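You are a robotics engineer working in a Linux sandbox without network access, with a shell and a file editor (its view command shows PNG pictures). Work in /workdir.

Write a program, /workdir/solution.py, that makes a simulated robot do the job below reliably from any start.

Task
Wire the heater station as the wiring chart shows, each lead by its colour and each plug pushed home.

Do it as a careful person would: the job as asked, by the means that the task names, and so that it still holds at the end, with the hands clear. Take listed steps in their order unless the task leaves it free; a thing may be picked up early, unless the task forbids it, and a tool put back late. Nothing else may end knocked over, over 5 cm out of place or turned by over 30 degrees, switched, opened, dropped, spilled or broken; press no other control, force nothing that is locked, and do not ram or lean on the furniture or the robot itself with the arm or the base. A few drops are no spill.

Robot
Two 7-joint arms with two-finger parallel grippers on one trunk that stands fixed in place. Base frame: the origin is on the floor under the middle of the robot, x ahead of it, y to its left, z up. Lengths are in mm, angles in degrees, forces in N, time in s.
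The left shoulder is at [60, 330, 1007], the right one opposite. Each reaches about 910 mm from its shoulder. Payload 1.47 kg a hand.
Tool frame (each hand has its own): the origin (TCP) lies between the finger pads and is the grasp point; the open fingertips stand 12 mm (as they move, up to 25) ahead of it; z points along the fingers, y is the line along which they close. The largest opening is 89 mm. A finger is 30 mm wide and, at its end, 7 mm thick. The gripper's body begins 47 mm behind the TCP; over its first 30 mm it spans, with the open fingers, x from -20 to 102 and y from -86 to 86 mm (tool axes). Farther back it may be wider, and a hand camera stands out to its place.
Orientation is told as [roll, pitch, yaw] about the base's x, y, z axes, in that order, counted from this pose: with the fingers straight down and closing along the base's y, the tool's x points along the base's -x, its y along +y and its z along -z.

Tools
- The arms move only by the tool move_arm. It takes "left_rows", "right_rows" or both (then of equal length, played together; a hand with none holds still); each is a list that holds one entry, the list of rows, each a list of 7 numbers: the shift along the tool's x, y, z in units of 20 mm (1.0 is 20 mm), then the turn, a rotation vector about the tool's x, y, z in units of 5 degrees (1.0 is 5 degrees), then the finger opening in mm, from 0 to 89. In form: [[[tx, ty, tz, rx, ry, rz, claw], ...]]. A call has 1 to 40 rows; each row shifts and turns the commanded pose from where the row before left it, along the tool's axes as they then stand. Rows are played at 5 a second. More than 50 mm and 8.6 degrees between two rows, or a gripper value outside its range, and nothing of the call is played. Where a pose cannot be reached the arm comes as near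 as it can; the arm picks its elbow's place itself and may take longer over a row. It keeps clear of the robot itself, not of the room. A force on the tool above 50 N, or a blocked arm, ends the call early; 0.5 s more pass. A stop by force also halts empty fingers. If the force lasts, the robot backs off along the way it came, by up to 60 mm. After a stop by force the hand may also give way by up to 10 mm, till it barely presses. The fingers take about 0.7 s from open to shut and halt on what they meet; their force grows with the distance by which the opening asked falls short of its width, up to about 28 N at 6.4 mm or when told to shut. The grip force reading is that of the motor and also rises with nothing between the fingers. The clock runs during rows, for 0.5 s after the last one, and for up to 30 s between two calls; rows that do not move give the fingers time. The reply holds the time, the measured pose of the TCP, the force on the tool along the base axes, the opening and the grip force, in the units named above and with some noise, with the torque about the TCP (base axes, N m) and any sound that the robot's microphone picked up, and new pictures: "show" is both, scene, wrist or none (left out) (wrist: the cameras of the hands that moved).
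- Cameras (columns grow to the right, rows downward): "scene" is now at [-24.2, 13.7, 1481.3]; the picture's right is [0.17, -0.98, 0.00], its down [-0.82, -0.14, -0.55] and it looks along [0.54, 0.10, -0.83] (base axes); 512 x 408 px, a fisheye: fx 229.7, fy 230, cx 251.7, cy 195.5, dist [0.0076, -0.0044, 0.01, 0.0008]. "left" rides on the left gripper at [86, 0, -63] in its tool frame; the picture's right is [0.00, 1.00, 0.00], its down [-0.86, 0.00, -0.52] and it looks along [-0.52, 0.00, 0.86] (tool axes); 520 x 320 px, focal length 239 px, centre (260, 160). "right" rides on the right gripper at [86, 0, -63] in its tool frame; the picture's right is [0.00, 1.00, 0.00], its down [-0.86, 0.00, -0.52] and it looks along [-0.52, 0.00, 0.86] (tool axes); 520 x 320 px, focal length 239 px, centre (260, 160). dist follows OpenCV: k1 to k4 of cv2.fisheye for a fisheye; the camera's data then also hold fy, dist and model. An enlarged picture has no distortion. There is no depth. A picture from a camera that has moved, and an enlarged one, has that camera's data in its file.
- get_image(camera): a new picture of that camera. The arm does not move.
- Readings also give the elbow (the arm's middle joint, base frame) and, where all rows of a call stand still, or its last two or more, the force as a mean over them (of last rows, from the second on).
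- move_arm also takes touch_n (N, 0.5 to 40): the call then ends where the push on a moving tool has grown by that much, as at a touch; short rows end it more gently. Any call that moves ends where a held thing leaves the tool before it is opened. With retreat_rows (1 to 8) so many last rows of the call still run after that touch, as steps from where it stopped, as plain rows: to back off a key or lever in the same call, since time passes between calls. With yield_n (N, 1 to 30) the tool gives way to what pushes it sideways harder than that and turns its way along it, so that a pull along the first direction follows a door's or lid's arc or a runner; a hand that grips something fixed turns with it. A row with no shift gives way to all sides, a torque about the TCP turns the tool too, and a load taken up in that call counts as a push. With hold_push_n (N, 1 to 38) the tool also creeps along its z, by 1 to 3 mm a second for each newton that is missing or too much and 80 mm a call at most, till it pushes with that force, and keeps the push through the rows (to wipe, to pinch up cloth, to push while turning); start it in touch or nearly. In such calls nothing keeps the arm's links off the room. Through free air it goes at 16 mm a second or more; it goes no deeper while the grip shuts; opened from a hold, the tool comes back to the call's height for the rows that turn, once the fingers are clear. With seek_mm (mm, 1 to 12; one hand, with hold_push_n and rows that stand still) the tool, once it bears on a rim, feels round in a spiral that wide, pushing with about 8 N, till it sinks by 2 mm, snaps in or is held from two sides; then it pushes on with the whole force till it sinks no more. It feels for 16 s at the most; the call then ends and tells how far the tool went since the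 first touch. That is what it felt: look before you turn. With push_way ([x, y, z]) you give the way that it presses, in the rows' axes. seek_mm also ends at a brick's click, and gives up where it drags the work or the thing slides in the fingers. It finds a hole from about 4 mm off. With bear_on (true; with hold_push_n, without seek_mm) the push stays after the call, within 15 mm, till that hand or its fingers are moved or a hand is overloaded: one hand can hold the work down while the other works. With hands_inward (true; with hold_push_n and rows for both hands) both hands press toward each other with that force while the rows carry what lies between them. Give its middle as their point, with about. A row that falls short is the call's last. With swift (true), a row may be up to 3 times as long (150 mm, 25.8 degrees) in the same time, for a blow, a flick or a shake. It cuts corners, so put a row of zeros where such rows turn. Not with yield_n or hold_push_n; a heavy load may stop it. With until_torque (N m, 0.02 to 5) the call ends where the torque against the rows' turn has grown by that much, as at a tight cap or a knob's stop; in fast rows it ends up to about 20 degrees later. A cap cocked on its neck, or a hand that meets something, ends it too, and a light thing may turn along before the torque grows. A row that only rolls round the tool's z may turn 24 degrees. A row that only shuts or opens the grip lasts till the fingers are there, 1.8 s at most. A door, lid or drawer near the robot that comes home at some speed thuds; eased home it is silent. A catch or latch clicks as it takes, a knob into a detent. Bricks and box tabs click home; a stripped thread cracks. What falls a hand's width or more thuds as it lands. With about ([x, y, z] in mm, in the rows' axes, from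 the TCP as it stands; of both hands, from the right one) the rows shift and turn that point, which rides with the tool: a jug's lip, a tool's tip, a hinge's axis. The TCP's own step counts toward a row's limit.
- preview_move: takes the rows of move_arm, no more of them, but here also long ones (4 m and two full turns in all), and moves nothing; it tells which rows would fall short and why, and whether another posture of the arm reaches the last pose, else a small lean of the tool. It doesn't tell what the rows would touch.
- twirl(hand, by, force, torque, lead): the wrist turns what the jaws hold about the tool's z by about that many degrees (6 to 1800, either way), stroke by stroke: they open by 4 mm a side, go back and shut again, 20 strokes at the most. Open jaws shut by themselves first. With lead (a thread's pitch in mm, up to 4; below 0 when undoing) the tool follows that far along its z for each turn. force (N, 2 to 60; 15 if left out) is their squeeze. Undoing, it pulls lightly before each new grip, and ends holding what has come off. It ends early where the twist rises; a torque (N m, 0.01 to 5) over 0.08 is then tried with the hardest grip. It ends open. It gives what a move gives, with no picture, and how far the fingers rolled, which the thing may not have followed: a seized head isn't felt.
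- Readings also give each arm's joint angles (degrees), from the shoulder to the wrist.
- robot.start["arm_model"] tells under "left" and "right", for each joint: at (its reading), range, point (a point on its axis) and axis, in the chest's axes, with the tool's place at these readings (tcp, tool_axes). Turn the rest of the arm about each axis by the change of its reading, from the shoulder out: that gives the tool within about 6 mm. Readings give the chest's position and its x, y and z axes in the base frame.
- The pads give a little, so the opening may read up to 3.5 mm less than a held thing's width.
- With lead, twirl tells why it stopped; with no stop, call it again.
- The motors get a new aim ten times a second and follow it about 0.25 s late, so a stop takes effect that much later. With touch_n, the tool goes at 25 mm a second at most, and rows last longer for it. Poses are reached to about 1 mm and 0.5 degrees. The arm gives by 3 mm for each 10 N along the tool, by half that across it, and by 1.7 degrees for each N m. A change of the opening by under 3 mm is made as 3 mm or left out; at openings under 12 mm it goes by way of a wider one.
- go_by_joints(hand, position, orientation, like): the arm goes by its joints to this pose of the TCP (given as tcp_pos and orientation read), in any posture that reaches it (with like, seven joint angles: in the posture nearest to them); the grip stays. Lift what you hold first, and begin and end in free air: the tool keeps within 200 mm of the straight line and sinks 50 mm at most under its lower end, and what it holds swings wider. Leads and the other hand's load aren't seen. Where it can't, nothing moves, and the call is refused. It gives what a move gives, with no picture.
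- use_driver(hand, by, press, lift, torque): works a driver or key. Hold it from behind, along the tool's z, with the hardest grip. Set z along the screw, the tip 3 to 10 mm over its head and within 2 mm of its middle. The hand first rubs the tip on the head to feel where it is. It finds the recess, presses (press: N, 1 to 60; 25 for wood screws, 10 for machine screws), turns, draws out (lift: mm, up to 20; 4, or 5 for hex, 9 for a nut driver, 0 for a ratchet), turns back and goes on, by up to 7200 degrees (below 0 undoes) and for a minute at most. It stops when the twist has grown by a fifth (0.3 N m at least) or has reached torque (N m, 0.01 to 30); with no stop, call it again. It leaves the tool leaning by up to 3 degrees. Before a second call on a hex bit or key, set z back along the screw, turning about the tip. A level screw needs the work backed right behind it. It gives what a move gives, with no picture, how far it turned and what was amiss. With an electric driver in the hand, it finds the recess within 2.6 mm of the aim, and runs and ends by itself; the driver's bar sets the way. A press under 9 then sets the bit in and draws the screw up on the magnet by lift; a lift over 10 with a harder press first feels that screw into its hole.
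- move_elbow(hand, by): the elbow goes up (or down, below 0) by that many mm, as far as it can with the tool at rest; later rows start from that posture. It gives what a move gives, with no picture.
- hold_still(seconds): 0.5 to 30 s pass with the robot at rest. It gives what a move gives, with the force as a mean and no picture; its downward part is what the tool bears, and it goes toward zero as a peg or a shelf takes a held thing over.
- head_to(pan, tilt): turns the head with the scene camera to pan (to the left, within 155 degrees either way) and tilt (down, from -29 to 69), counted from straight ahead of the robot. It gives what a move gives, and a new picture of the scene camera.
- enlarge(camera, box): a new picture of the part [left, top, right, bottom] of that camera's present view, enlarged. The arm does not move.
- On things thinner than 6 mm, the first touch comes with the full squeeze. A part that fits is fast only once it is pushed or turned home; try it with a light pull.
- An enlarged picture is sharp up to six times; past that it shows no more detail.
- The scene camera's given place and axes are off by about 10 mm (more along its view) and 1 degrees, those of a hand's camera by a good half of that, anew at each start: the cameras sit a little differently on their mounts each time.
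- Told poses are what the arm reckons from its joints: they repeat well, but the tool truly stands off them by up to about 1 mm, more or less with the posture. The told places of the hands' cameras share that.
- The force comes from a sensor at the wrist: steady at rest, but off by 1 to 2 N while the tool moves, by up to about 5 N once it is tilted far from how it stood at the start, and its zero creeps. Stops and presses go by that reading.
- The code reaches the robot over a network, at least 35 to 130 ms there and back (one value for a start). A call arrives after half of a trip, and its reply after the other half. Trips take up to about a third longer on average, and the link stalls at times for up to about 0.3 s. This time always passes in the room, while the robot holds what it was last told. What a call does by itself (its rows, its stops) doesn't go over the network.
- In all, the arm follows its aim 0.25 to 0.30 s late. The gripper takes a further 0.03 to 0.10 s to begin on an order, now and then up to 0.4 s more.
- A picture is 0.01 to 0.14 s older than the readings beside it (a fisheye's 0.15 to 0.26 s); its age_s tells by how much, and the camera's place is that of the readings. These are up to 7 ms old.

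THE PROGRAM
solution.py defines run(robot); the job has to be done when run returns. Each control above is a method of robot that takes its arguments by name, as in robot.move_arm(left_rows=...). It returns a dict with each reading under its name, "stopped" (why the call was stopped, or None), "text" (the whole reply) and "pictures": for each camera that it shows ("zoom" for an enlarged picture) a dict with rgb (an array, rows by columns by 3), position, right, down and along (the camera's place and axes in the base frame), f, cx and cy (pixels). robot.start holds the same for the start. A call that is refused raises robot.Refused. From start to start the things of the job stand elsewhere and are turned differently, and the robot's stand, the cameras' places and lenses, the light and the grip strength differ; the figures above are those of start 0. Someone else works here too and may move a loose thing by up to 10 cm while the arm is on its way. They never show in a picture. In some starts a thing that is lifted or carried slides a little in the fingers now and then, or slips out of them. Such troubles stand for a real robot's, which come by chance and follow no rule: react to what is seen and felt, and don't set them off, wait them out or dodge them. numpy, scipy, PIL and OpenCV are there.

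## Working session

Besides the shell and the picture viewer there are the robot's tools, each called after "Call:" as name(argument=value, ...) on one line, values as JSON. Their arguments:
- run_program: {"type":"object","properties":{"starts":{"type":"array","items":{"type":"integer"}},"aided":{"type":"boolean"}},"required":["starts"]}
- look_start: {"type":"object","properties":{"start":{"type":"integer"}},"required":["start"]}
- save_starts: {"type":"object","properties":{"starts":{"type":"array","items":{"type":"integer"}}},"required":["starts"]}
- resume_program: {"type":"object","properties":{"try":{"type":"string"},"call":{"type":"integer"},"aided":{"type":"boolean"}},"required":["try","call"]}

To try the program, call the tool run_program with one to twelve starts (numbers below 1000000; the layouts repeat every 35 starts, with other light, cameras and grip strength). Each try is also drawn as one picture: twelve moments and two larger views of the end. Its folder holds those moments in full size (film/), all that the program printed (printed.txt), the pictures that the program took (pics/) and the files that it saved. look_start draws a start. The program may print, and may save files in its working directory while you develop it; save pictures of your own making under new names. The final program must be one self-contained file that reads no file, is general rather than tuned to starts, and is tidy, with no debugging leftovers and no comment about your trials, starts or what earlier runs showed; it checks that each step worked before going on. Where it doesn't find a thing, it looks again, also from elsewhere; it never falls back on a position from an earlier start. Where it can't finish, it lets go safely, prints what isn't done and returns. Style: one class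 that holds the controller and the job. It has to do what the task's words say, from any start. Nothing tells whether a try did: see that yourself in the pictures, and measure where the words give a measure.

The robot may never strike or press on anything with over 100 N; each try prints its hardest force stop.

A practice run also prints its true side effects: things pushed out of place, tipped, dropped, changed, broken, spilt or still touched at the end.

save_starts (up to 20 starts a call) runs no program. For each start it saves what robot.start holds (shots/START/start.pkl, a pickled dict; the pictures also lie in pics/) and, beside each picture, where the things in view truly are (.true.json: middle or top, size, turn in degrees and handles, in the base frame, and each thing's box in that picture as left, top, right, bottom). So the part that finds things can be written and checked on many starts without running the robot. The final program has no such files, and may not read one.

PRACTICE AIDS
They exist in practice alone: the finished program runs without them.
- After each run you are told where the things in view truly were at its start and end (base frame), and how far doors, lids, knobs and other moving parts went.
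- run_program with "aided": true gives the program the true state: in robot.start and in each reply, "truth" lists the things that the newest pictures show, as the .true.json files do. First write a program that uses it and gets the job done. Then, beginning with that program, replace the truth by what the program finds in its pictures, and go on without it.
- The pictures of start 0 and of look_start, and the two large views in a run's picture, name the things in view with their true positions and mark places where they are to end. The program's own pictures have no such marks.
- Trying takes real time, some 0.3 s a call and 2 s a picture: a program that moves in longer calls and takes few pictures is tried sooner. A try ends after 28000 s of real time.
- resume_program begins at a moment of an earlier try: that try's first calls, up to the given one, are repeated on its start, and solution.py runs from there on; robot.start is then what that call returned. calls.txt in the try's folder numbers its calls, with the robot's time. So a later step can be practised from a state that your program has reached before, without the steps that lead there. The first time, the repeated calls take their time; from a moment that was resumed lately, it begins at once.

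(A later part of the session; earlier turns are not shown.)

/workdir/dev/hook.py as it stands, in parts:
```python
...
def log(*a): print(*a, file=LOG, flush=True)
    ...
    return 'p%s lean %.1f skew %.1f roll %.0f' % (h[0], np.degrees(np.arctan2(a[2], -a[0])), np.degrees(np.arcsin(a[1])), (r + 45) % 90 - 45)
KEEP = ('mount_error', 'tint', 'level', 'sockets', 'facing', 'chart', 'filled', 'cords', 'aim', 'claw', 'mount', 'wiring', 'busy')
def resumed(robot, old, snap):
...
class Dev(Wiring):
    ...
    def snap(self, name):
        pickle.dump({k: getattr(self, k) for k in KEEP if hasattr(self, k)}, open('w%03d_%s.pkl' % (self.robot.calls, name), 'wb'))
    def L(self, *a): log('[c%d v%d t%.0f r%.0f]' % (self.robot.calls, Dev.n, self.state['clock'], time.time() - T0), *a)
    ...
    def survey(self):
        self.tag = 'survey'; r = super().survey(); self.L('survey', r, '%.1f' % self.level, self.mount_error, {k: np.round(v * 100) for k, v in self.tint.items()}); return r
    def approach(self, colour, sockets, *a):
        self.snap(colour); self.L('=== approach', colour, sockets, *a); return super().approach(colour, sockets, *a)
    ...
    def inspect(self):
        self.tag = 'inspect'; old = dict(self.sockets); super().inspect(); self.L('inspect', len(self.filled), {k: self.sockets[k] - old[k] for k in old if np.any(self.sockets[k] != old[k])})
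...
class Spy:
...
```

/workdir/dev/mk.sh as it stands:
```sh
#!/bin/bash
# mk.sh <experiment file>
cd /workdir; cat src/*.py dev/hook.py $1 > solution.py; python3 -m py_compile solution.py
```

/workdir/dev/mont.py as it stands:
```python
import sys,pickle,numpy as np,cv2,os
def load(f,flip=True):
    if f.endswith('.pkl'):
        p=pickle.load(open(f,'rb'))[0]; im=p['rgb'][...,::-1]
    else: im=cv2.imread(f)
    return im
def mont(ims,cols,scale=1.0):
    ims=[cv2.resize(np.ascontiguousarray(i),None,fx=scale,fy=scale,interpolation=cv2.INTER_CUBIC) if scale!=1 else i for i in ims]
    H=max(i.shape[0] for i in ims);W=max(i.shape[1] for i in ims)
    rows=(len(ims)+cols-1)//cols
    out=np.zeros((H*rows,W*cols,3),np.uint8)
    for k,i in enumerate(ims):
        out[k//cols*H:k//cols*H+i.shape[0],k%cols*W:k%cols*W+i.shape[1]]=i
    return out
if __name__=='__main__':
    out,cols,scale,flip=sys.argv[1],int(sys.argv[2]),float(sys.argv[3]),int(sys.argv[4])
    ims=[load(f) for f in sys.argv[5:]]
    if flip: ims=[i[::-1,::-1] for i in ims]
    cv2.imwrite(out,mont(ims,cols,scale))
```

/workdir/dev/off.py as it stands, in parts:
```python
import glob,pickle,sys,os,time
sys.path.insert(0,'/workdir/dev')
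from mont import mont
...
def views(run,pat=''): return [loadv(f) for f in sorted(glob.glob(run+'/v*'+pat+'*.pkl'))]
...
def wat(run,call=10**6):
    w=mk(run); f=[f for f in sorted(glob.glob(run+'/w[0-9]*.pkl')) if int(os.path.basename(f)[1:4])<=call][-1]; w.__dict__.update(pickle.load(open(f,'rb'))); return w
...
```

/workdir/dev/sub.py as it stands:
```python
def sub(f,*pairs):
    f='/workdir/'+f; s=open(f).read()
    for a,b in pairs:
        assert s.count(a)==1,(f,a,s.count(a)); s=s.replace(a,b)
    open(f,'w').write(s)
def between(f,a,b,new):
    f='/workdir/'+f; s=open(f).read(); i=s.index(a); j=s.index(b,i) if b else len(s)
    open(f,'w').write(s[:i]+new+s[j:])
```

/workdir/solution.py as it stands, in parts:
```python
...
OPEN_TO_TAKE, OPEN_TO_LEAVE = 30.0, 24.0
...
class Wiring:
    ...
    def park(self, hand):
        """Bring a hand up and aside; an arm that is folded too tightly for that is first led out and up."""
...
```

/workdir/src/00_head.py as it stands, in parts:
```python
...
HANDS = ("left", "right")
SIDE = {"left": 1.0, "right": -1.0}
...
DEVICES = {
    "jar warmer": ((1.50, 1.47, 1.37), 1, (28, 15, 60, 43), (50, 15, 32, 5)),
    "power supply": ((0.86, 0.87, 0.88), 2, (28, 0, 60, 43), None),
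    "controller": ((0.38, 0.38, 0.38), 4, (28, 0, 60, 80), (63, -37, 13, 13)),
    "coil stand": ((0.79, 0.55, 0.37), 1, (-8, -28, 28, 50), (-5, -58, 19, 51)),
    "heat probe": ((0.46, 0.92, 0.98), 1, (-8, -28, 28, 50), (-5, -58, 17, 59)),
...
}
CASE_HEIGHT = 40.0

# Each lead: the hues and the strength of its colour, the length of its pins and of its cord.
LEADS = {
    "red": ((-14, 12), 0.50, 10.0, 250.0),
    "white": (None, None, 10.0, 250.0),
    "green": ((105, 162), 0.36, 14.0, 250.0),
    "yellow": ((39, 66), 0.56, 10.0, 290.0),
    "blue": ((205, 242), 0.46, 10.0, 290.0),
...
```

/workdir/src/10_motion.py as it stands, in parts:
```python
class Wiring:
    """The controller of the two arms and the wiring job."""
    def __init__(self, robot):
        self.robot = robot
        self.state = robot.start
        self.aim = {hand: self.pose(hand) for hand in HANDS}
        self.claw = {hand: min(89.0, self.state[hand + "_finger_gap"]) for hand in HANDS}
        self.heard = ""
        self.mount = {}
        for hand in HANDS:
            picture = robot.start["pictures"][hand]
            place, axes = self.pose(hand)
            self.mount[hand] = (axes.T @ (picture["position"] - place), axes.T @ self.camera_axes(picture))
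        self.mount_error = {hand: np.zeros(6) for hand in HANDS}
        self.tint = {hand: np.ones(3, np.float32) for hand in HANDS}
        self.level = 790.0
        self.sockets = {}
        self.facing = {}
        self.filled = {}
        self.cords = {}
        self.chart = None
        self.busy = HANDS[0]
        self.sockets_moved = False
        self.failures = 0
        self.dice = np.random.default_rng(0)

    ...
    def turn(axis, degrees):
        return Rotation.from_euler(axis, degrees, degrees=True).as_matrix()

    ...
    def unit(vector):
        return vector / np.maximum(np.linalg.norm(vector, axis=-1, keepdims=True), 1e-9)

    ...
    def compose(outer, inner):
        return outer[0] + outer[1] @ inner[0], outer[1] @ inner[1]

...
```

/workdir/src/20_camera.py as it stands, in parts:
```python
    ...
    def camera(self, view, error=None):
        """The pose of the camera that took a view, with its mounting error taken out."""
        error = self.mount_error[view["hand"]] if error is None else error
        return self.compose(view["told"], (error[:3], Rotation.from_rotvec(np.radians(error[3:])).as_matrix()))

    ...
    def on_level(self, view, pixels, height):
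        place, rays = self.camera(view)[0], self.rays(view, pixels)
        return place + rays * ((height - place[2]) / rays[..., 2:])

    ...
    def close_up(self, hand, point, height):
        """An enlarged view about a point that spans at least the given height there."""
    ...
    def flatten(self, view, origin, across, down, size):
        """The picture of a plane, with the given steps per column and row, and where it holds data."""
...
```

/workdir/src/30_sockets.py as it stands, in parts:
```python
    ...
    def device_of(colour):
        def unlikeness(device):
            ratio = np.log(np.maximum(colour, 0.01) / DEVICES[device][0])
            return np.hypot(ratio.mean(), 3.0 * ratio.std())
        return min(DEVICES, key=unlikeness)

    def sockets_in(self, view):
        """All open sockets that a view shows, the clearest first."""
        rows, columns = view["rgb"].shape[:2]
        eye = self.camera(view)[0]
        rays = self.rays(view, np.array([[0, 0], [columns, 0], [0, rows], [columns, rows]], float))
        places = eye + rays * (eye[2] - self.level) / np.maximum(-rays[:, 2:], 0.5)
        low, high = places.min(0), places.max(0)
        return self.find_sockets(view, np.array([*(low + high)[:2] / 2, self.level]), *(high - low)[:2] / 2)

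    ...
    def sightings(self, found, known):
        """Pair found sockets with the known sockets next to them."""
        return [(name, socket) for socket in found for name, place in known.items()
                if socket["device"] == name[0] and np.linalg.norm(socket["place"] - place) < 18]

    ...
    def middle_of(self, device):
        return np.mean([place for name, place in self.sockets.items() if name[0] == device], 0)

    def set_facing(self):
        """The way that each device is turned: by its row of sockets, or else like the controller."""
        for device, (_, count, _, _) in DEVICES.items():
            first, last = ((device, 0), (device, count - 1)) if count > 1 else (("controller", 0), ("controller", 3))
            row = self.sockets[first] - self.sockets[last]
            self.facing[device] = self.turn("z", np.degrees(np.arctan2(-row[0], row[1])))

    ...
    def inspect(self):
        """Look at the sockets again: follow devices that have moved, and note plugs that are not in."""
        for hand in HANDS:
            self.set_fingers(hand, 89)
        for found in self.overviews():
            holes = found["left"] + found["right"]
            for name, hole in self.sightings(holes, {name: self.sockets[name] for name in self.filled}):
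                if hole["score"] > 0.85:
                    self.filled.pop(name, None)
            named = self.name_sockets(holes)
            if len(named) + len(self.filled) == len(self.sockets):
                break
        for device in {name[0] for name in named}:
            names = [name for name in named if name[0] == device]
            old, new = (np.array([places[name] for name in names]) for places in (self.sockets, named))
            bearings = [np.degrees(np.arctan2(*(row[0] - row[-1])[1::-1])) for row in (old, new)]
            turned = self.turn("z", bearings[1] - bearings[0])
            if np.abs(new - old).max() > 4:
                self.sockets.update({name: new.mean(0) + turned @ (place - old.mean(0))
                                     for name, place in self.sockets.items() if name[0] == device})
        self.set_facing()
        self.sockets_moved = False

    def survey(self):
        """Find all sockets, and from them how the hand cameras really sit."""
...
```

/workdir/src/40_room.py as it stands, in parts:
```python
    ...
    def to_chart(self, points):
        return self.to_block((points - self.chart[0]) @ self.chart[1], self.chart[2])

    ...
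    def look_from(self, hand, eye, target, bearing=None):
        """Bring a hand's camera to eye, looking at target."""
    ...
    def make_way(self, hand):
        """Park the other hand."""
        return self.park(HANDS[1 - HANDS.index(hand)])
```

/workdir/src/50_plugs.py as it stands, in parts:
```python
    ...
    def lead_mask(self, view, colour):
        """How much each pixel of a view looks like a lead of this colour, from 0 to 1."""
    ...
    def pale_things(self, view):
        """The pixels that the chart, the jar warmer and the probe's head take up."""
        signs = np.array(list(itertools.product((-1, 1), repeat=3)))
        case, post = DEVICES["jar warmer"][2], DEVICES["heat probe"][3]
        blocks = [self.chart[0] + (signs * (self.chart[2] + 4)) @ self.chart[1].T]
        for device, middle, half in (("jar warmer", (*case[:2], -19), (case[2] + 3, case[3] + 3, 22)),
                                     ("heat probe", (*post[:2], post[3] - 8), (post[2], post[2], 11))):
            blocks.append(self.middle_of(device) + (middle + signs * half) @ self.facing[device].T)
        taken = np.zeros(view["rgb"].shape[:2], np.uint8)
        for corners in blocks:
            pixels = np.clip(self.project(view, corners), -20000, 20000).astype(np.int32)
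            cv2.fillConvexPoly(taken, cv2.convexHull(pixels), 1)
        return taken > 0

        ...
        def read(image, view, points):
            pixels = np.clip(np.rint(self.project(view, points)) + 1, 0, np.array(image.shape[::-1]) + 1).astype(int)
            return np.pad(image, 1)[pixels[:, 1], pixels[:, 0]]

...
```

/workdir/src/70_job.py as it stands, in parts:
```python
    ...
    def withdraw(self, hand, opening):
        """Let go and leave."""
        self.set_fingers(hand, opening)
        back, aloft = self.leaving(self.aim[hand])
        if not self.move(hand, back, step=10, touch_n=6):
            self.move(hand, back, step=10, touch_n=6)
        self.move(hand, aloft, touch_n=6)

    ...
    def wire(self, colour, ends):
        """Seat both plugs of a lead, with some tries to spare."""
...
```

View /workdir/pics/m0.png

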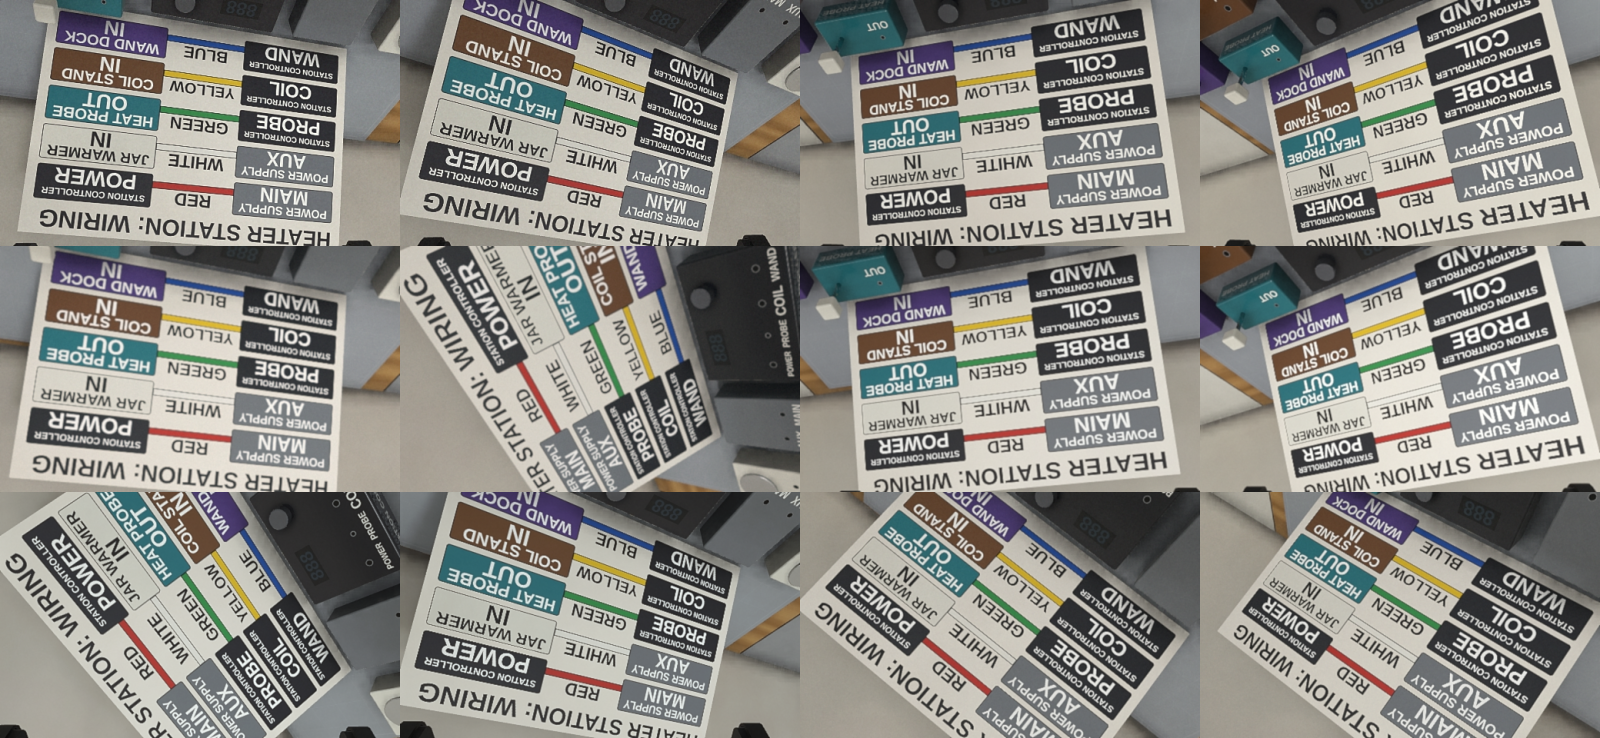

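```bash
cd /workdir; cat > src/35_chart.py <<'E'
    # ------------------------------------------------------------------ the wiring chart

    def find_bars(self, view):
        """The chart's coloured bars, placed by their known length: (colour, middle, direction)."""
        bars = []
        for colour in (colour for colour in LEADS if LEADS[colour][0]):
            labels, count = ndimage.label(self.lead_mask(view, colour) > 0.5)
            for label in 1 + np.flatnonzero(np.bincount(labels.ravel())[1:] > 150):
                pixels = np.argwhere(labels == label)[:, ::-1]
                spread, ways = np.linalg.eigh(np.cov(pixels.T))
                width, length = np.sqrt(12 * spread)
                if not 7 < length / width < 30 or len(pixels) < 0.85 * width * length:
                    continue
                reach = np.percentile((pixels - pixels.mean(0)) @ ways[:, 1], [1, 99]) / 0.98
                rays = self.rays(view, pixels.mean(0) + np.outer(reach, ways[:, 1]))
                ends = rays / -rays[:, 2:]
                ends = self.camera(view)[0] + ends * BAR_LENGTH / np.linalg.norm(ends[1] - ends[0])
                bars.append((colour, ends.mean(0), self.unit(ends[1] - ends[0]) * np.sign(ends[1, 1] - ends[0, 1])))
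        return bars

    def find_chart(self, view):
        """The pose of the middle of the chart's foot and the lead of each row, or None."""
        board, found = self.level - CASE_HEIGHT, []
        for colour, middle, direction in self.find_bars(view):
            axes = self.turn("z", np.degrees(np.arctan2(-direction[0], direction[1]))) @ self.turn("y", CHART_LEAN)
            row = np.abs(board + CHART_ROWS * axes[2, 2] - middle[2]).argmin()
            foot = middle - CHART_ROWS[row] * axes[:, 2]
            if abs(foot[2] - board) < 16:
                found.append((colour, row, foot, axes))
        typical = np.median([foot for _, _, foot, _ in found], 0) if found else None
        found = [bar for bar in found if np.linalg.norm(bar[2] - typical) < 25]
        leads = {row: colour for colour, row, _, _ in found}
        if not len(found) == len(leads) == len(set(leads.values())) == len(LEADS) - 1:
            return None
        pose = np.mean([bar[2] for bar in found], 0), Rotation.from_matrix([bar[3] for bar in found]).mean().as_matrix()
        return pose, [leads.get(row, "white") for row in range(len(LEADS))]

    @staticmethod
    def word_shape(patch):
        """The light lettering in a patch, cut out and stretched to one size for comparing."""
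        ground, ink = np.percentile(patch, [25, 97])
        marks = patch > (ground + ink) / 2
        labels = ndimage.label(marks, np.ones((3, 3)))[0]
        marks &= ~np.isin(labels, labels[[0, -1]])
        if marks.sum() < 30:
            return np.zeros(48 * 12)
        rows, columns = (np.flatnonzero(marks.sum(axis) > 1) for axis in (1, 0))
        word = cv2.resize(patch[rows[0]:rows[-1] + 1, columns[0]:columns[-1] + 1], (48, 12), interpolation=cv2.INTER_AREA)
        word = cv2.GaussianBlur(word, (0, 0), 1.0)
        word -= cv2.GaussianBlur(word, (0, 0), 5.0)
        return word.ravel() / (np.linalg.norm(word) + 1e-6)

    def read_labels(self, sightings):
        """Note the word that stands before each socket."""
        patches = {}
        for name, socket in sightings:
            axes = self.facing[name[0]]
            corner = self.on_level(socket["view"], socket["pixel"], self.level) + axes @ [-9.0, 18.5, 0.0]
            patch, seen = self.flatten(socket["view"], corner, -0.25 * axes[:, 1], -0.25 * axes[:, 0], (149, 77))
            if seen.all():
                patches.setdefault(name, []).append(patch.min(2) / np.median(patch))
        self.labels = {name: self.word_shape(np.median(stack, 0)) for name, stack in patches.items()}

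    def read_tiles(self, view, chart):
        """For both tiles of each row: the device, by the tile's colour, and the socket's word."""
        foot, axes = chart
        tiles = []
        for height, left in itertools.product(CHART_ROWS, (186.0, -64.0)):
            patch, seen = self.flatten(view, foot + axes @ [0, left, height + 12], -0.5 * axes[:, 1], -0.5 * axes[:, 2], (245, 50))
            if seen.mean() < 0.97:
                return None
            paper = self.flatten(view, foot + axes @ [0, 45, height + 16], -axes[:, 1], -axes[:, 2], (90, 8))[0]
            ratio = np.median(patch, (0, 1)) / np.median(paper, (0, 1))
            tiles.append((self.device_of(ratio * PAPER), self.word_shape(patch.min(2))))
        return tiles

    def sockets_of(self, tiles):
        """The socket that each tile stands for, or None if the words don't clearly match the labels."""
        sockets = [None] * len(tiles)
        for device, (_, count, _, _) in DEVICES.items():
            own = [index for index, tile in enumerate(tiles) if tile[0] == device]
            if len(own) != count:
                return None
            likeness = np.array([[tiles[index][1] @ self.labels.get((device, number), 0 * tiles[index][1])
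                                  for number in range(count)] for index in own])
            orders = sorted((-likeness[range(count), order].sum(), order) for order in itertools.permutations(range(count)))
            if count > 1 and orders[1][0] - orders[0][0] < 0.15:
                return None
            for index, number in zip(own, orders[0][1]):
                sockets[index] = (device, number)
        return sockets

    def read_chart(self):
        """The two sockets of each lead, in the chart's order; empty if it can't be read from anywhere."""
        stands = ((0, -350, 70, 330), (0, -390, 120, 300), (90, -350, 70, 330), (-90, -350, 70, 330))
        for attempt, ((aside, *offset), hand) in enumerate(itertools.product(stands, HANDS[::-1])):
            target = self.middle_of("controller") + [185, aside, 85]
            self.make_way(hand)
            if not self.look_from(hand, target + np.multiply(offset, (1, SIDE[hand], 1)), target):
                continue
            view = self.close_up(hand, target, 350 if attempt < 2 else 480)
            found = self.find_chart(view)
            tiles = found and self.read_tiles(view, found[0])
            sockets = tiles and self.sockets_of(tiles)
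            if sockets:
                self.chart = self.compose(found[0], (CHART_HALF * [1, 0, 1], np.eye(3)))
                return {colour: tuple(sockets[2 * row:2 * row + 2]) for row, colour in enumerate(found[1])}
        return {}

E
python3 - <<'E'
import sys; sys.path.insert(0,'/workdir/dev')
from sub import *
sub('src/00_head.py',("CASE_HEIGHT = 40.0\n","""CASE_HEIGHT = 40.0

# The chart: its lean, half its size with its prop, its rows' heights up the slope, and its paper's colour.
CHART_LEAN, CHART_HALF, BAR_LENGTH = 30.0, np.array([60.0, 212.0, 154.0]), 109.0
CHART_ROWS = np.linspace(233.5, 32.8, 5)
PAPER = np.array([1.55, 1.52, 1.42])
"""))
sub('src/10_motion.py',("        self.filled = {}\n","        self.labels = {}\n        self.filled = {}\n"))
sub('src/40_room.py',("@ self.chart[1], self.chart[2])","@ self.chart[1], CHART_HALF)"))
sub('src/50_plugs.py',("(self.chart[2] + 4)","(CHART_HALF + 4)"))
sub('src/30_sockets.py',("""        self.set_facing()
        return True
""","""        self.set_facing()
        self.read_labels(sightings)
        return True
"""))
E
cat > /tmp/a.py <<'E'
exec(open('/workdir/dev/off.py').read())
ims=[]
for s in (15,30,8):
    run=f'runs/018_start{s}'; w=wat(run); S=[]
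    for v in views(run,'survey'): S+=w.sightings(w.sockets_in(v),w.sockets)
    got=[]; f=w.word_shape
    def spy(p):
        r=f(p); got.append((p,r)); return r
    w.word_shape=spy
    w.read_labels(S); print(s,[(n[0][:4],n[1],sum(m==n for m,_ in S)) for n in w.labels])
    names=list(w.labels); L=dict(zip(names,got))
    row=[]
    for n in sorted(L):
        if DEVICES[n[0]][1]>1:
            p,r=L[n]; row.append(np.vstack([cv2.resize(cv2.normalize(p,None,0,255,cv2.NORM_MINMAX),(192,99)),cv2.resize(cv2.normalize(r.reshape(12,48),None,0,255,cv2.NORM_MINMAX),(192,48))]))
    ims.append(np.hstack(row))
    for v in views(run,'chart'):
        fc=w.find_chart(v)
        if not fc: print('  none',[(b[0],b[1]) for b in w.find_bars(v)]); continue
        got.clear(); t=w.read_tiles(v,fc[0])
        print('  ',fc[0][0]-w.middle_of('controller'),'%.1f'%np.degrees(np.arctan2(-fc[0][1][0,1],fc[0][1][1,1])),''.join(c[0] for c in fc[1]),t and [x[0][:3] for x in t],t and w.sockets_of(t) and [x[1] for x in w.sockets_of(t)])
        if t:
            for d in ('power supply','controller'): print('      ',np.round([[x[1]@w.labels[(d,k)]*100 for k in range(DEVICES[d][1])] for x in t if x[0]==d]).astype(int).tolist())
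            last=[np.vstack([cv2.resize(cv2.normalize(p,None,0,255,cv2.NORM_MINMAX),(192,40)),cv2.resize(cv2.normalize(r.reshape(12,48),None,0,255,cv2.NORM_MINMAX),(192,48))]) for (p,r),x in zip(got,t) if DEVICES[x[0]][1]>1]
    ims.append(np.hstack(last[:6]))
cv2.imwrite('/workdir/pics/m0.png',np.vstack(ims).astype(np.uint8))
E
python3 /tmp/a.py
```

```text
15 [('powe', 0, 7), ('cont', 0, 10), ('cont', 1, 9), ('cont', 2, 9), ('heat', 0, 5), ('powe', 1, 9), ('cont', 3, 9), ('jar ', 0, 5), ('coil', 0, 7), ('wand', 0, 1)]
   [110.6   0.3 -39.8] -0.2 rwgyb ['pow', 'con', 'pow', 'jar', 'con', 'hea', 'con', 'coi', 'con', 'wan'] [1, 0, 0, 0, 1, 0, 2, 0, 3, 0]
       [[-3, 99], [99, -11]]
       [[93, 36, -8, -2], [34, 97, 11, -6], [-16, 12, 99, 3], [3, -2, 7, 97]]
   [109.8  -0.1 -39.4] -0.3 rwgyb None None
   [110.   -0.5 -39.4] -0.1 rwgyb ['pow', 'con', 'pow', 'jar', 'con', 'hea', 'con', 'coi', 'con', 'wan'] [1, 0, 0, 0, 1, 0, 2, 0, 3, 0]
       [[-5, 100], [100, -7]]
       [[95, 36, -9, 1], [35, 95, 10, -7], [-17, 11, 99, 0], [0, -4, 4, 97]]
   [109.9  -0.2 -39.2] -0.1 rwgyb None None
30 [('wand', 0, 3), ('cont', 2, 9), ('cont', 3, 9), ('coil', 0, 6), ('cont', 1, 8), ('powe', 0, 4), ('powe', 1, 5), ('cont', 0, 7), ('jar ', 0, 1), ('heat', 0, 4)]
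   [109.4  -3.  -38.3] -0.9 rwgyb ['pow', 'pow', 'pow', 'jar', 'pow', 'hea', 'con', 'coi', 'con', 'wan'] None
       [[-3, 99], [-4, 4], [99, -5], [9, -7]]
       [[-24, 7, 99, 0], [10, 7, 3, 96]]
   [109.1  -3.  -38.3] -0.9 rwgyb None None
   [109.6  -2.8 -39.7] -0.9 rwgyb ['pow', 'pow', 'pow', 'jar', 'pow', 'hea', 'con', 'coi', 'con', 'wan'] None
       [[-4, 98], [-5, 4], [99, -2], [6, -6]]
       [[-25, 7, 98, -1], [8, 4, 2, 92]]
   [108.9  -2.2 -38.7] -0.8 rwgyb None None
8 [('powe', 1, 6), ('cont', 0, 9), ('cont', 1, 9), ('cont', 3, 7), ('cont', 2, 8), ('coil', 0, 6), ('heat', 0, 4), ('jar ', 0, 2), ('powe', 0, 4), ('wand', 0, 1)]
   [108.3  -0.6 -37.6] -0.3 rwgyb None None
   [108.1  -1.7 -37.4] -0.3 rwgyb None None
   [108.8   0.4 -38.2] -0.3 rwgyb None None
   [108.6   1.2 -38.1] -0.3 rwgyb None None
```

View /workdir/pics/m0.png

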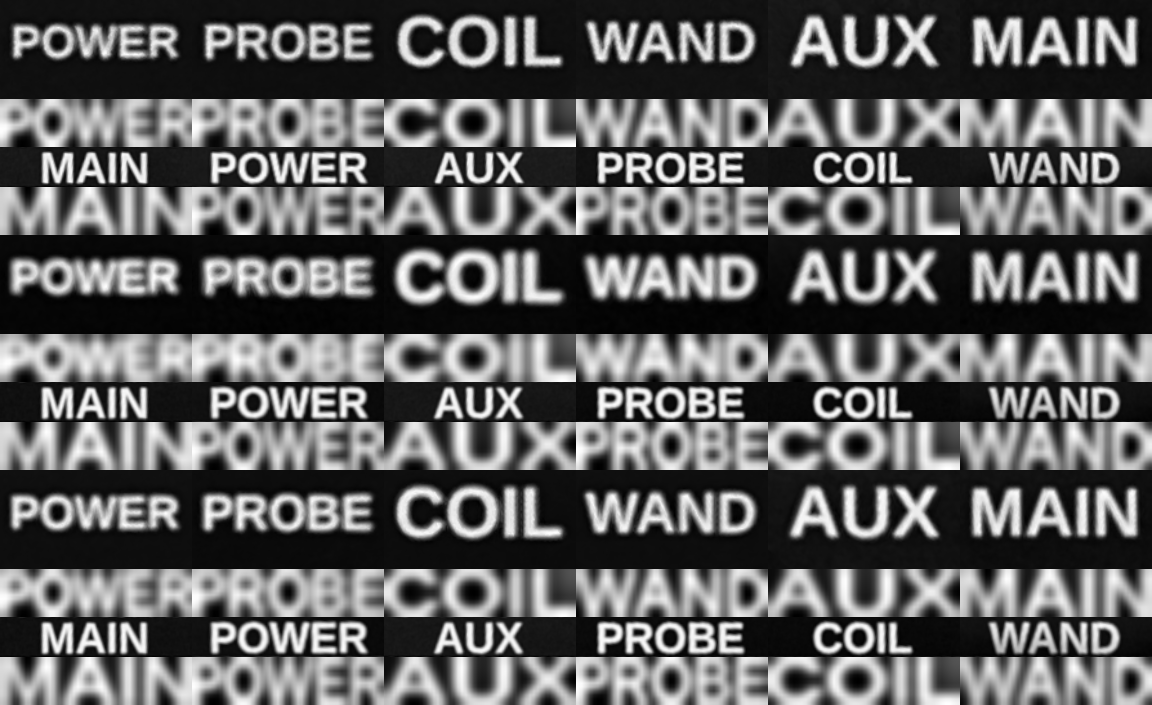

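```bash
cd /workdir; python3 - <<'E'
import sys; sys.path.insert(0,'/workdir/dev')
from sub import *
between('src/30_sockets.py','    @staticmethod\n    def device_of','    def sockets_in','''    @staticmethod
    def unlikeness(colour, device):
        ratio = np.log(np.maximum(colour, 0.01) / DEVICES[device][0])
        return np.hypot(ratio.mean(), 3.0 * ratio.std())

    def device_of(self, colour):
        return min(DEVICES, key=lambda device: self.unlikeness(colour, device))

''')
sub('src/35_chart.py',("""        labels = ndimage.label(marks, np.ones((3, 3)))[0]
        marks &= ~np.isin(labels, labels[[0, -1]])
        if marks.sum() < 30:
            return np.zeros(48 * 12)
        rows, columns = (np.flatnonzero(marks.sum(axis) > 1) for axis in (1, 0))
""","""        rows, columns = (np.flatnonzero(marks.sum(axis) >= 0.12 * marks.sum(axis).max()) for axis in (1, 0))
"""))
between('src/35_chart.py','    def read_tiles','    def read_chart','''    def read_tiles(self, view, chart):
        """The socket that each tile stands for, row by row, by its colour and its word; None if unclear."""
        foot, axes = chart
        names, costs = list(self.sockets), []
        for height, left in itertools.product(CHART_ROWS, (186.0, -64.0)):
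            patch = self.flatten(view, foot + axes @ [0, left, height + 11], -0.5 * axes[:, 1], -0.5 * axes[:, 2], (245, 46))[0]
            paper = self.flatten(view, foot + axes @ [0, 45, height + 16], -axes[:, 1], -axes[:, 2], (90, 8))[0]
            colour = np.percentile(patch, 25, (0, 1)) / np.median(paper, (0, 1)) * PAPER
            word = self.word_shape(patch.min(2))
            costs.append([0.5 * self.unlikeness(colour, name[0])
                          + (1 - word @ self.labels.get(name, 0 * word) if DEVICES[name[0]][1] > 1 else 0.2) for name in names])
        tiles, sockets = optimize.linear_sum_assignment(costs)
        return [names[index] for index in sockets] if np.array(costs)[tiles, sockets].max() < 0.6 else None

''')
sub('src/35_chart.py',("""            view = self.close_up(hand, target, 350 if attempt < 2 else 480)
            found = self.find_chart(view)
            tiles = found and self.read_tiles(view, found[0])
            sockets = tiles and self.sockets_of(tiles)
""","""            view = self.close_up(hand, target, 420)
            found = self.find_chart(view)
            sockets = found and self.read_tiles(view, found[0])
"""),("for attempt, ((aside, *offset), hand) in enumerate(itertools.product(stands, HANDS[::-1])):","for (aside, *offset), hand in itertools.product(stands, HANDS[::-1]):"))
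E
cat > /tmp/a.py <<'E'
exec(open('/workdir/dev/off.py').read())
lsa=optimize.linear_sum_assignment
def spy(c):
    t,s=lsa(c); c=np.array(c); second=np.sort(c,1)[:,1]; print('     cost',np.round(c[t,s]*100).astype(int),'2nd',np.round(second*100).astype(int)); return t,s
optimize.linear_sum_assignment=spy
for s in (15,30,8):
    run=f'runs/018_start{s}'; w=wat(run); S=[]
    for v in views(run,'survey'): S+=w.sightings(w.sockets_in(v),w.sockets)
    w.read_labels(S)
    for v in views(run,'chart'):
        v['rgb']=cv2.resize(cv2.resize(v['rgb'],None,fx=.78,fy=.78,interpolation=cv2.INTER_AREA),(520,320))
        fc=w.find_chart(v); t=w.read_tiles(v,fc[0]); print(s,t and [x[0][:2]+str(x[1]) for x in t])
E
python3 /tmp/a.py
```

```text
     cost [ 3  5  7 27 17 27 10 30  7 26] 2nd [48 58 41 88 53 86 55 75 61 80]
15 ['po1', 'co0', 'po0', 'ja0', 'co1', 'he0', 'co2', 'co0', 'co3', 'wa0']
     cost [ 4  8  6 26 17 28 11 31  8 22] 2nd [49 57 42 88 54 86 55 74 60 78]
15 ['po1', 'co0', 'po0', 'ja0', 'co1', 'he0', 'co2', 'co0', 'co3', 'wa0']
     cost [ 3  5  6 27 16 28 10 29  8 24] 2nd [48 58 42 88 54 87 55 76 59 79]
15 ['po1', 'co0', 'po0', 'ja0', 'co1', 'he0', 'co2', 'co0', 'co3', 'wa0']
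     cost [  3   5   7  27  17  28  11  28 107  22] 2nd [49 58 41 88 54 87 54 76 73 78]
15 None
     cost [ 4 17  8 28 19 27 10 31  8 24] 2nd [48 56 40 89 54 86 54 73 58 77]
30 ['po1', 'co0', 'po0', 'ja0', 'co1', 'he0', 'co2', 'co0', 'co3', 'wa0']
     cost [ 6 19  9 29 20 27 10 31  9 28] 2nd [48 56 41 89 54 86 55 73 59 76]
30 ['po1', 'co0', 'po0', 'ja0', 'co1', 'he0', 'co2', 'co0', 'co3', 'wa0']
     cost [ 4 12  7 27 21 27 10 29  9 23] 2nd [48 58 41 88 54 87 55 76 60 79]
30 ['po1', 'co0', 'po0', 'ja0', 'co1', 'he0', 'co2', 'co0', 'co3', 'wa0']
     cost [  2  10   7  27  24  28  11  29 108  22] 2nd [47 58 41 88 54 87 55 75 72 78]
30 None
     cost [93  7  5 25 16 27  9 30  6 27] 2nd [61 58 42 87 54 86 55 74 61 77]
8 None
     cost [ 3  8  6 26 15 27  9 30  6 24] 2nd [49 57 41 88 55 85 55 74 60 78]
8 ['po1', 'co0', 'po0', 'ja0', 'co1', 'he0', 'co2', 'co0', 'co3', 'wa0']
     cost [92  5  6 26 17 29  9 29  7 26] 2nd [60 58 42 88 54 88 55 76 60 77]
8 None
     cost [83  5  7 26 19 29 10 28  6 22] 2nd [61 59 42 88 54 88 55 76 60 78]
8 None
```

```bash
cd /workdir; python3 - <<'E'
import sys; sys.path.insert(0,'/workdir/dev')
from sub import *
s=open('src/70_job.py').read()
s+='''
    def work(self):
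        """Find the sockets, read the chart, wire every lead and check; gives what is left undone."""
        if not self.survey():
            return ["the sockets could not all be found"]
        self.wiring = self.read_chart()
        if not self.wiring:
            return ["the wiring chart could not be read"]
        for _ in range(3):
            for colour, ends in self.wiring.items():
                self.wire(colour, ends)
            self.inspect()
            if len(self.filled) == len(self.sockets):
                break
        return self.missing()

    def missing(self):
        return [f"the {colour} lead is not in socket {name[1] + 1} of the {name[0]}"
                for colour, ends in self.wiring.items() for name in ends if name not in self.filled]

    def clear_hands(self):
        """Let go of whatever is held and take both hands away."""
        for hand in HANDS:
            if self.claw[hand] == 0:
                self.withdraw(hand, OPEN_TO_TAKE)
            self.park(hand)

    def run(self):
        try:
            undone = self.work()
        except self.robot.Refused as refusal:
            undone = [f"a call was refused: {refusal}", *self.missing()]
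        self.clear_hands()
        print("Not done: " + "; ".join(undone) if undone else "All five leads are wired as the chart shows.")
'''
open('src/70_job.py','w').write(s)
sub('src/10_motion.py',("        self.labels = {}\n","        self.labels = {}\n        self.wiring = {}\n"))
sub('dev/hook.py',("'wiring', 'busy')","'wiring', 'busy', 'labels')"),
("    def approach(self, colour, sockets, *a):","""    def read_chart(self):
        self.tag = 'chart'; r = super().read_chart(); self.L('chart', {k[0]: [n[0][:3] + str(n[1]) for n in v] for k, v in r.items()}); return r
    def approach(self, colour, sockets, *a):"""))
E
cat > dev/full.py <<'E'

def run(robot):
    w=Dev(Spy(robot)); pickle.dump(robot.start,open('start.pkl','wb'))
    w.run(); w.snap('end'); w.L('END')
E
cat > dev/final.sh <<'E'
#!/bin/bash
cd /workdir; (cat src/*.py; printf '\n\ndef run(robot):\n    Wiring(robot).run()\n') > solution.py; python3 -m py_compile solution.py
E
chmod +x dev/final.sh; dev/mk.sh dev/full.py; python3 -m pyflakes solution.py 2>/dev/null | head
```

```text
(no output)
```

Call:
run_program(starts=[15,30,8,5,3,21], aided=true)

```text
start 15: the program ran to its end; ended at 1964 s after 887 calls; force stops 0; side effects: none; picture: runs/019_start15/film.png
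truly, at the start (base frame, mm): red lead middle [483.0, 71.0, 754.0]; red plug middle [485.0, 208.0, 757.0], turned 42.0 degrees; red plug middle [484.0, -66.0, 757.0], turned 135.0 degrees; white lead middle [440.0, 71.0, 754.0]; white plug middle [442.0, 208.0, 757.0], turned 42.0 degrees; white plug middle [441.0, -66.0, 757.0], turned 135.0 degrees; green lead middle [397.0, 71.0, 754.0]; green plug middle [399.0, 210.0, 757.0], turned 60.0 degrees; green plug middle [398.0, -68.0, 757.0], turned 118.0 degrees; yellow lead middle [474.0, -289.0, 754.0]; yellow plug middle [477.0, -152.0, 757.0], turned 24.0 degrees; yellow plug middle [477.0, -426.0, 757.0], turned 150.0 degrees; blue lead middle [416.0, -289.0, 754.0]; blue plug middle [419.0, -152.0, 757.0], turned 24.0 degrees; blue plug middle [419.0, -426.0, 757.0], turned 150.0 degrees; coil stand middle [564.0, -274.0, 796.0], turned -90.0 degrees
truly, at the end (base frame, mm): red lead middle [586.0, -17.0, 879.0]; red plug middle [577.0, -52.0, 803.0], turned -158.0 degrees; red plug middle [577.0, 20.0, 803.0], turned 10.0 degrees; white lead middle [586.0, 109.0, 881.0]; white plug middle [578.0, 151.0, 810.0], turned -162.0 degrees; white plug middle [577.0, 60.0, 803.0], turned 19.0 degrees; green lead middle [634.0, -169.0, 842.0]; green plug middle [659.0, -246.0, 801.0], turned 151.0 degrees; green plug middle [577.0, -90.0, 801.0], turned 0.0 degrees; yellow lead middle [582.0, -182.0, 873.0]; yellow plug middle [573.0, -246.0, 803.0], turned 141.0 degrees; yellow plug middle [576.0, -128.0, 803.0], turned -10.0 degrees; blue lead middle [573.0, -269.0, 861.0]; blue plug middle [576.0, -166.0, 803.0], turned 170.0 degrees; blue plug middle [576.0, -374.0, 804.0], turned 41.0 degrees; coil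 stand middle [564.0, -274.0, 796.0], turned -90.0 degrees
Not done: the white lead is not in socket 1 of the jar warmer

start 30: the program ran to its end; ended at 1011 s after 501 calls; force stops 0; side effects: none; picture: runs/019_start30/film.png
truly, at the start (base frame, mm): red lead middle [627.0, 247.0, 754.0]; red plug middle [631.0, 384.0, 757.0], turned 42.0 degrees; red plug middle [626.0, 110.0, 757.0], turned 134.0 degrees; white lead middle [584.0, 248.0, 754.0]; white plug middle [588.0, 385.0, 757.0], turned 42.0 degrees; white plug middle [583.0, 111.0, 757.0], turned 134.0 degrees; green lead middle [541.0, 249.0, 754.0]; green plug middle [545.0, 388.0, 757.0], turned 59.0 degrees; green plug middle [540.0, 110.0, 757.0], turned 117.0 degrees; yellow lead middle [612.0, -113.0, 754.0]; yellow plug middle [617.0, 24.0, 757.0], turned 23.0 degrees; yellow plug middle [612.0, -249.0, 757.0], turned 149.0 degrees; blue lead middle [554.0, -112.0, 754.0]; blue plug middle [559.0, 25.0, 757.0], turned 23.0 degrees; blue plug middle [554.0, -248.0, 757.0], turned 149.0 degrees; power supply middle [748.0, 215.0, 771.0], turned -91.0 degrees
truly, at the end (base frame, mm): red lead middle [728.0, 157.0, 879.0]; red plug middle [718.0, 123.0, 803.0], turned -159.0 degrees; red plug middle [720.0, 195.0, 803.0], turned 12.0 degrees; white lead middle [729.0, 276.0, 877.0]; white plug middle [722.0, 326.0, 803.0], turned 160.0 degrees; white plug middle [720.0, 235.0, 803.0], turned 0.0 degrees; green lead middle [774.0, 6.0, 845.0]; green plug middle [798.0, -73.0, 801.0], turned 153.0 degrees; green plug middle [718.0, 84.0, 801.0], turned 10.0 degrees; yellow lead middle [725.0, -11.0, 880.0]; yellow plug middle [711.0, -71.0, 803.0], turned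 159.0 degrees; yellow plug middle [717.0, 46.0, 803.0], turned -2.0 degrees; blue lead middle [711.0, -96.0, 858.0]; blue plug middle [716.0, 8.0, 803.0], turned -179.0 degrees; blue plug middle [712.0, -199.0, 803.0], turned 20.0 degrees
All five leads are wired as the chart shows.

start 8: the program ran to its end; ended at 998 s after 497 calls; force stops 0; side effects: none; picture: runs/019_start8/film.png
truly, at the start (base frame, mm): red lead middle [629.0, 94.0, 754.0]; red plug middle [631.0, 231.0, 757.0], turned 42.0 degrees; red plug middle [630.0, -42.0, 757.0], turned 134.0 degrees; white lead middle [586.0, 94.0, 754.0]; white plug middle [588.0, 231.0, 757.0], turned 42.0 degrees; white plug middle [587.0, -42.0, 757.0], turned 134.0 degrees; green lead middle [543.0, 95.0, 754.0]; green plug middle [545.0, 234.0, 757.0], turned 60.0 degrees; green plug middle [544.0, -44.0, 757.0], turned 118.0 degrees; yellow lead middle [620.0, -266.0, 754.0]; yellow plug middle [623.0, -129.0, 757.0], turned 23.0 degrees; yellow plug middle [622.0, -402.0, 757.0], turned 150.0 degrees; blue lead middle [562.0, -265.0, 754.0]; blue plug middle [565.0, -129.0, 757.0], turned 23.0 degrees; blue plug middle [564.0, -402.0, 757.0], turned 150.0 degrees; jar warmer middle [751.0, 189.0, 773.0], turned -90.0 degrees
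truly, at the end (base frame, mm): red lead middle [729.0, 4.0, 879.0]; red plug middle [723.0, -29.0, 803.0], turned 171.0 degrees; red plug middle [723.0, 44.0, 803.0], turned 20.0 degrees; white lead middle [730.0, 134.0, 878.0]; white plug middle [723.0, 174.0, 803.0], turned 179.0 degrees; white plug middle [723.0, 84.0, 803.0], turned 22.0 degrees; green lead middle [780.0, -144.0, 845.0]; green plug middle [805.0, -223.0, 801.0], turned 152.0 degrees; green plug middle [723.0, -67.0, 801.0], turned 10.0 degrees; yellow lead middle [731.0, -163.0, 880.0]; yellow plug middle [718.0, -223.0, 803.0], turned 159.0 degrees; yellow plug middle [722.0, -105.0, 803.0], turned -1.0 degrees; blue lead middle [718.0, -247.0, 858.0]; blue plug middle [722.0, -143.0, 803.0], turned 180.0 degrees; blue plug middle [721.0, -351.0, 803.0], turned 20.0 degrees
All five leads are wired as the chart shows.

start 5: the program ran to its end; ended at 1000 s after 485 calls; force stops 0; side effects: none; picture: runs/019_start5/film.png
truly, at the start (base frame, mm): red lead middle [531.0, 96.0, 754.0]; red plug middle [530.0, 233.0, 757.0], turned 43.0 degrees; red plug middle [534.0, -41.0, 757.0], turned 135.0 degrees; white lead middle [488.0, 95.0, 754.0]; white plug middle [487.0, 232.0, 757.0], turned 43.0 degrees; white plug middle [491.0, -42.0, 757.0], turned 135.0 degrees; green lead middle [445.0, 95.0, 754.0]; green plug middle [444.0, 234.0, 757.0], turned 61.0 degrees; green plug middle [448.0, -44.0, 757.0], turned 119.0 degrees; yellow lead middle [527.0, -264.0, 754.0]; yellow plug middle [528.0, -128.0, 757.0], turned 24.0 degrees; yellow plug middle [532.0, -401.0, 757.0], turned 151.0 degrees; blue lead middle [469.0, -265.0, 754.0]; blue plug middle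 [470.0, -128.0, 757.0], turned 24.0 degrees; blue plug middle [474.0, -402.0, 757.0], turned 151.0 degrees; coil stand middle [617.0, -248.0, 796.0], turned -89.0 degrees
truly, at the end (base frame, mm): red lead middle [633.0, 9.0, 879.0]; red plug middle [626.0, -26.0, 803.0], turned -159.0 degrees; red plug middle [625.0, 47.0, 803.0], turned 20.0 degrees; white lead middle [631.0, 137.0, 878.0]; white plug middle [623.0, 177.0, 803.0], turned -171.0 degrees; white plug middle [624.0, 87.0, 803.0], turned 20.0 degrees; green lead middle [685.0, -142.0, 842.0]; green plug middle [711.0, -219.0, 801.0], turned 152.0 degrees; green plug middle [626.0, -64.0, 801.0], turned 0.0 degrees; yellow lead middle [635.0, -157.0, 877.0]; yellow plug middle [625.0, -220.0, 803.0], turned 160.0 degrees; yellow plug middle [627.0, -102.0, 803.0], turned -10.0 degrees; blue lead middle [623.0, -242.0, 862.0]; blue plug middle [627.0, -140.0, 803.0], turned 169.0 degrees; blue plug middle [630.0, -348.0, 803.0], turned 30.0 degrees; coil stand middle [617.0, -248.0, 796.0], turned -90.0 degrees
All five leads are wired as the chart shows.

start 3: the program ran to its end; ended at 110 s after 80 calls; force stops 0; side effects: none; picture: runs/019_start3/film.png
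truly, at the start (base frame, mm): red lead middle [571.0, 112.0, 754.0]; red plug middle [571.0, 249.0, 757.0], turned 43.0 degrees; red plug middle [573.0, -25.0, 757.0], turned 135.0 degrees; white lead middle [528.0, 112.0, 754.0]; white plug middle [528.0, 248.0, 757.0], turned 43.0 degrees; white plug middle [530.0, -25.0, 757.0], turned 135.0 degrees; green lead middle [485.0, 111.0, 754.0]; green plug middle [485.0, 250.0, 757.0], turned 60.0 degrees; green plug middle [487.0, -28.0, 757.0], turned 119.0 degrees; yellow lead middle [564.0, -248.0, 754.0]; yellow plug middle [566.0, -111.0, 757.0], turned 24.0 degrees; yellow plug middle [568.0, -385.0, 757.0], turned 150.0 degrees; blue lead middle [506.0, -248.0, 754.0]; blue plug middle [508.0, -112.0, 757.0], turned 24.0 degrees; blue plug middle [510.0, -385.0, 757.0], turned 150.0 degrees; coil stand middle [654.0, -233.0, 796.0], turned -90.0 degrees
truly, at the end (base frame, mm): red lead middle [571.0, 112.0, 754.0]; red plug middle [571.0, 249.0, 757.0], turned 43.0 degrees; red plug middle [573.0, -25.0, 757.0], turned 135.0 degrees; white lead middle [528.0, 112.0, 754.0]; white plug middle [528.0, 248.0, 757.0], turned 43.0 degrees; white plug middle [530.0, -25.0, 757.0], turned 135.0 degrees; green lead middle [485.0, 111.0, 754.0]; green plug middle [485.0, 250.0, 757.0], turned 60.0 degrees; green plug middle [487.0, -28.0, 757.0], turned 119.0 degrees; yellow lead middle [564.0, -248.0, 754.0]; yellow plug middle [566.0, -111.0, 757.0], turned 24.0 degrees; yellow plug middle [568.0, -385.0, 757.0], turned 150.0 degrees; blue lead middle [506.0, -248.0, 754.0]; blue plug middle [508.0, -112.0, 757.0], turned 24.0 degrees; blue plug middle [510.0, -385.0, 757.0], turned 150.0 degrees; power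 supply middle [692.0, 83.0, 771.0], turned -90.0 degrees
Not done: the wiring chart could not be read

start 21: the program ran to its end; ended at 1042 s after 501 calls; force stops 0; side effects: none; picture: runs/019_start21/film.png
truly, at the start (base frame, mm): red lead middle [573.0, 226.0, 754.0]; red plug middle [576.0, 363.0, 757.0], turned 42.0 degrees; red plug middle [573.0, 90.0, 757.0], turned 134.0 degrees; white lead middle [530.0, 227.0, 754.0]; white plug middle [533.0, 363.0, 757.0], turned 42.0 degrees; white plug middle [530.0, 90.0, 757.0], turned 134.0 degrees; green lead middle [487.0, 227.0, 754.0]; green plug middle [490.0, 366.0, 757.0], turned 60.0 degrees; green plug middle [487.0, 88.0, 757.0], turned 118.0 degrees; yellow lead middle [561.0, -134.0, 754.0]; yellow plug middle [566.0, 3.0, 757.0], turned 23.0 degrees; yellow plug middle [563.0, -270.0, 757.0], turned 149.0 degrees; blue lead middle [503.0, -133.0, 754.0]; blue plug middle [508.0, 4.0, 757.0], turned 23.0 degrees; blue plug middle [505.0, -270.0, 757.0], turned 149.0 degrees; coil stand middle [651.0, -119.0, 796.0], turned -91.0 degrees
truly, at the end (base frame, mm): red lead middle [673.0, 138.0, 879.0]; red plug middle [666.0, 102.0, 803.0], turned -158.0 degrees; red plug middle [666.0, 175.0, 803.0], turned 20.0 degrees; white lead middle [674.0, 256.0, 878.0]; white plug middle [667.0, 215.0, 803.0], turned 9.0 degrees; green lead middle [722.0, -13.0, 846.0]; green plug middle [747.0, -92.0, 801.0], turned 154.0 degrees; green plug middle [665.0, 64.0, 801.0], turned 12.0 degrees; yellow lead middle [673.0, -32.0, 880.0]; yellow plug middle [660.0, -91.0, 803.0], turned 159.0 degrees; yellow plug middle [665.0, 26.0, 803.0], turned 0.0 degrees; blue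 lead middle [659.0, -116.0, 858.0]; blue plug middle [664.0, -12.0, 803.0], turned 180.0 degrees; blue plug middle [662.0, -220.0, 803.0], turned 30.0 degrees; jar warmer middle [696.0, 320.0, 773.0], turned -91.0 degrees
All five leads are wired as the chart shows.
```

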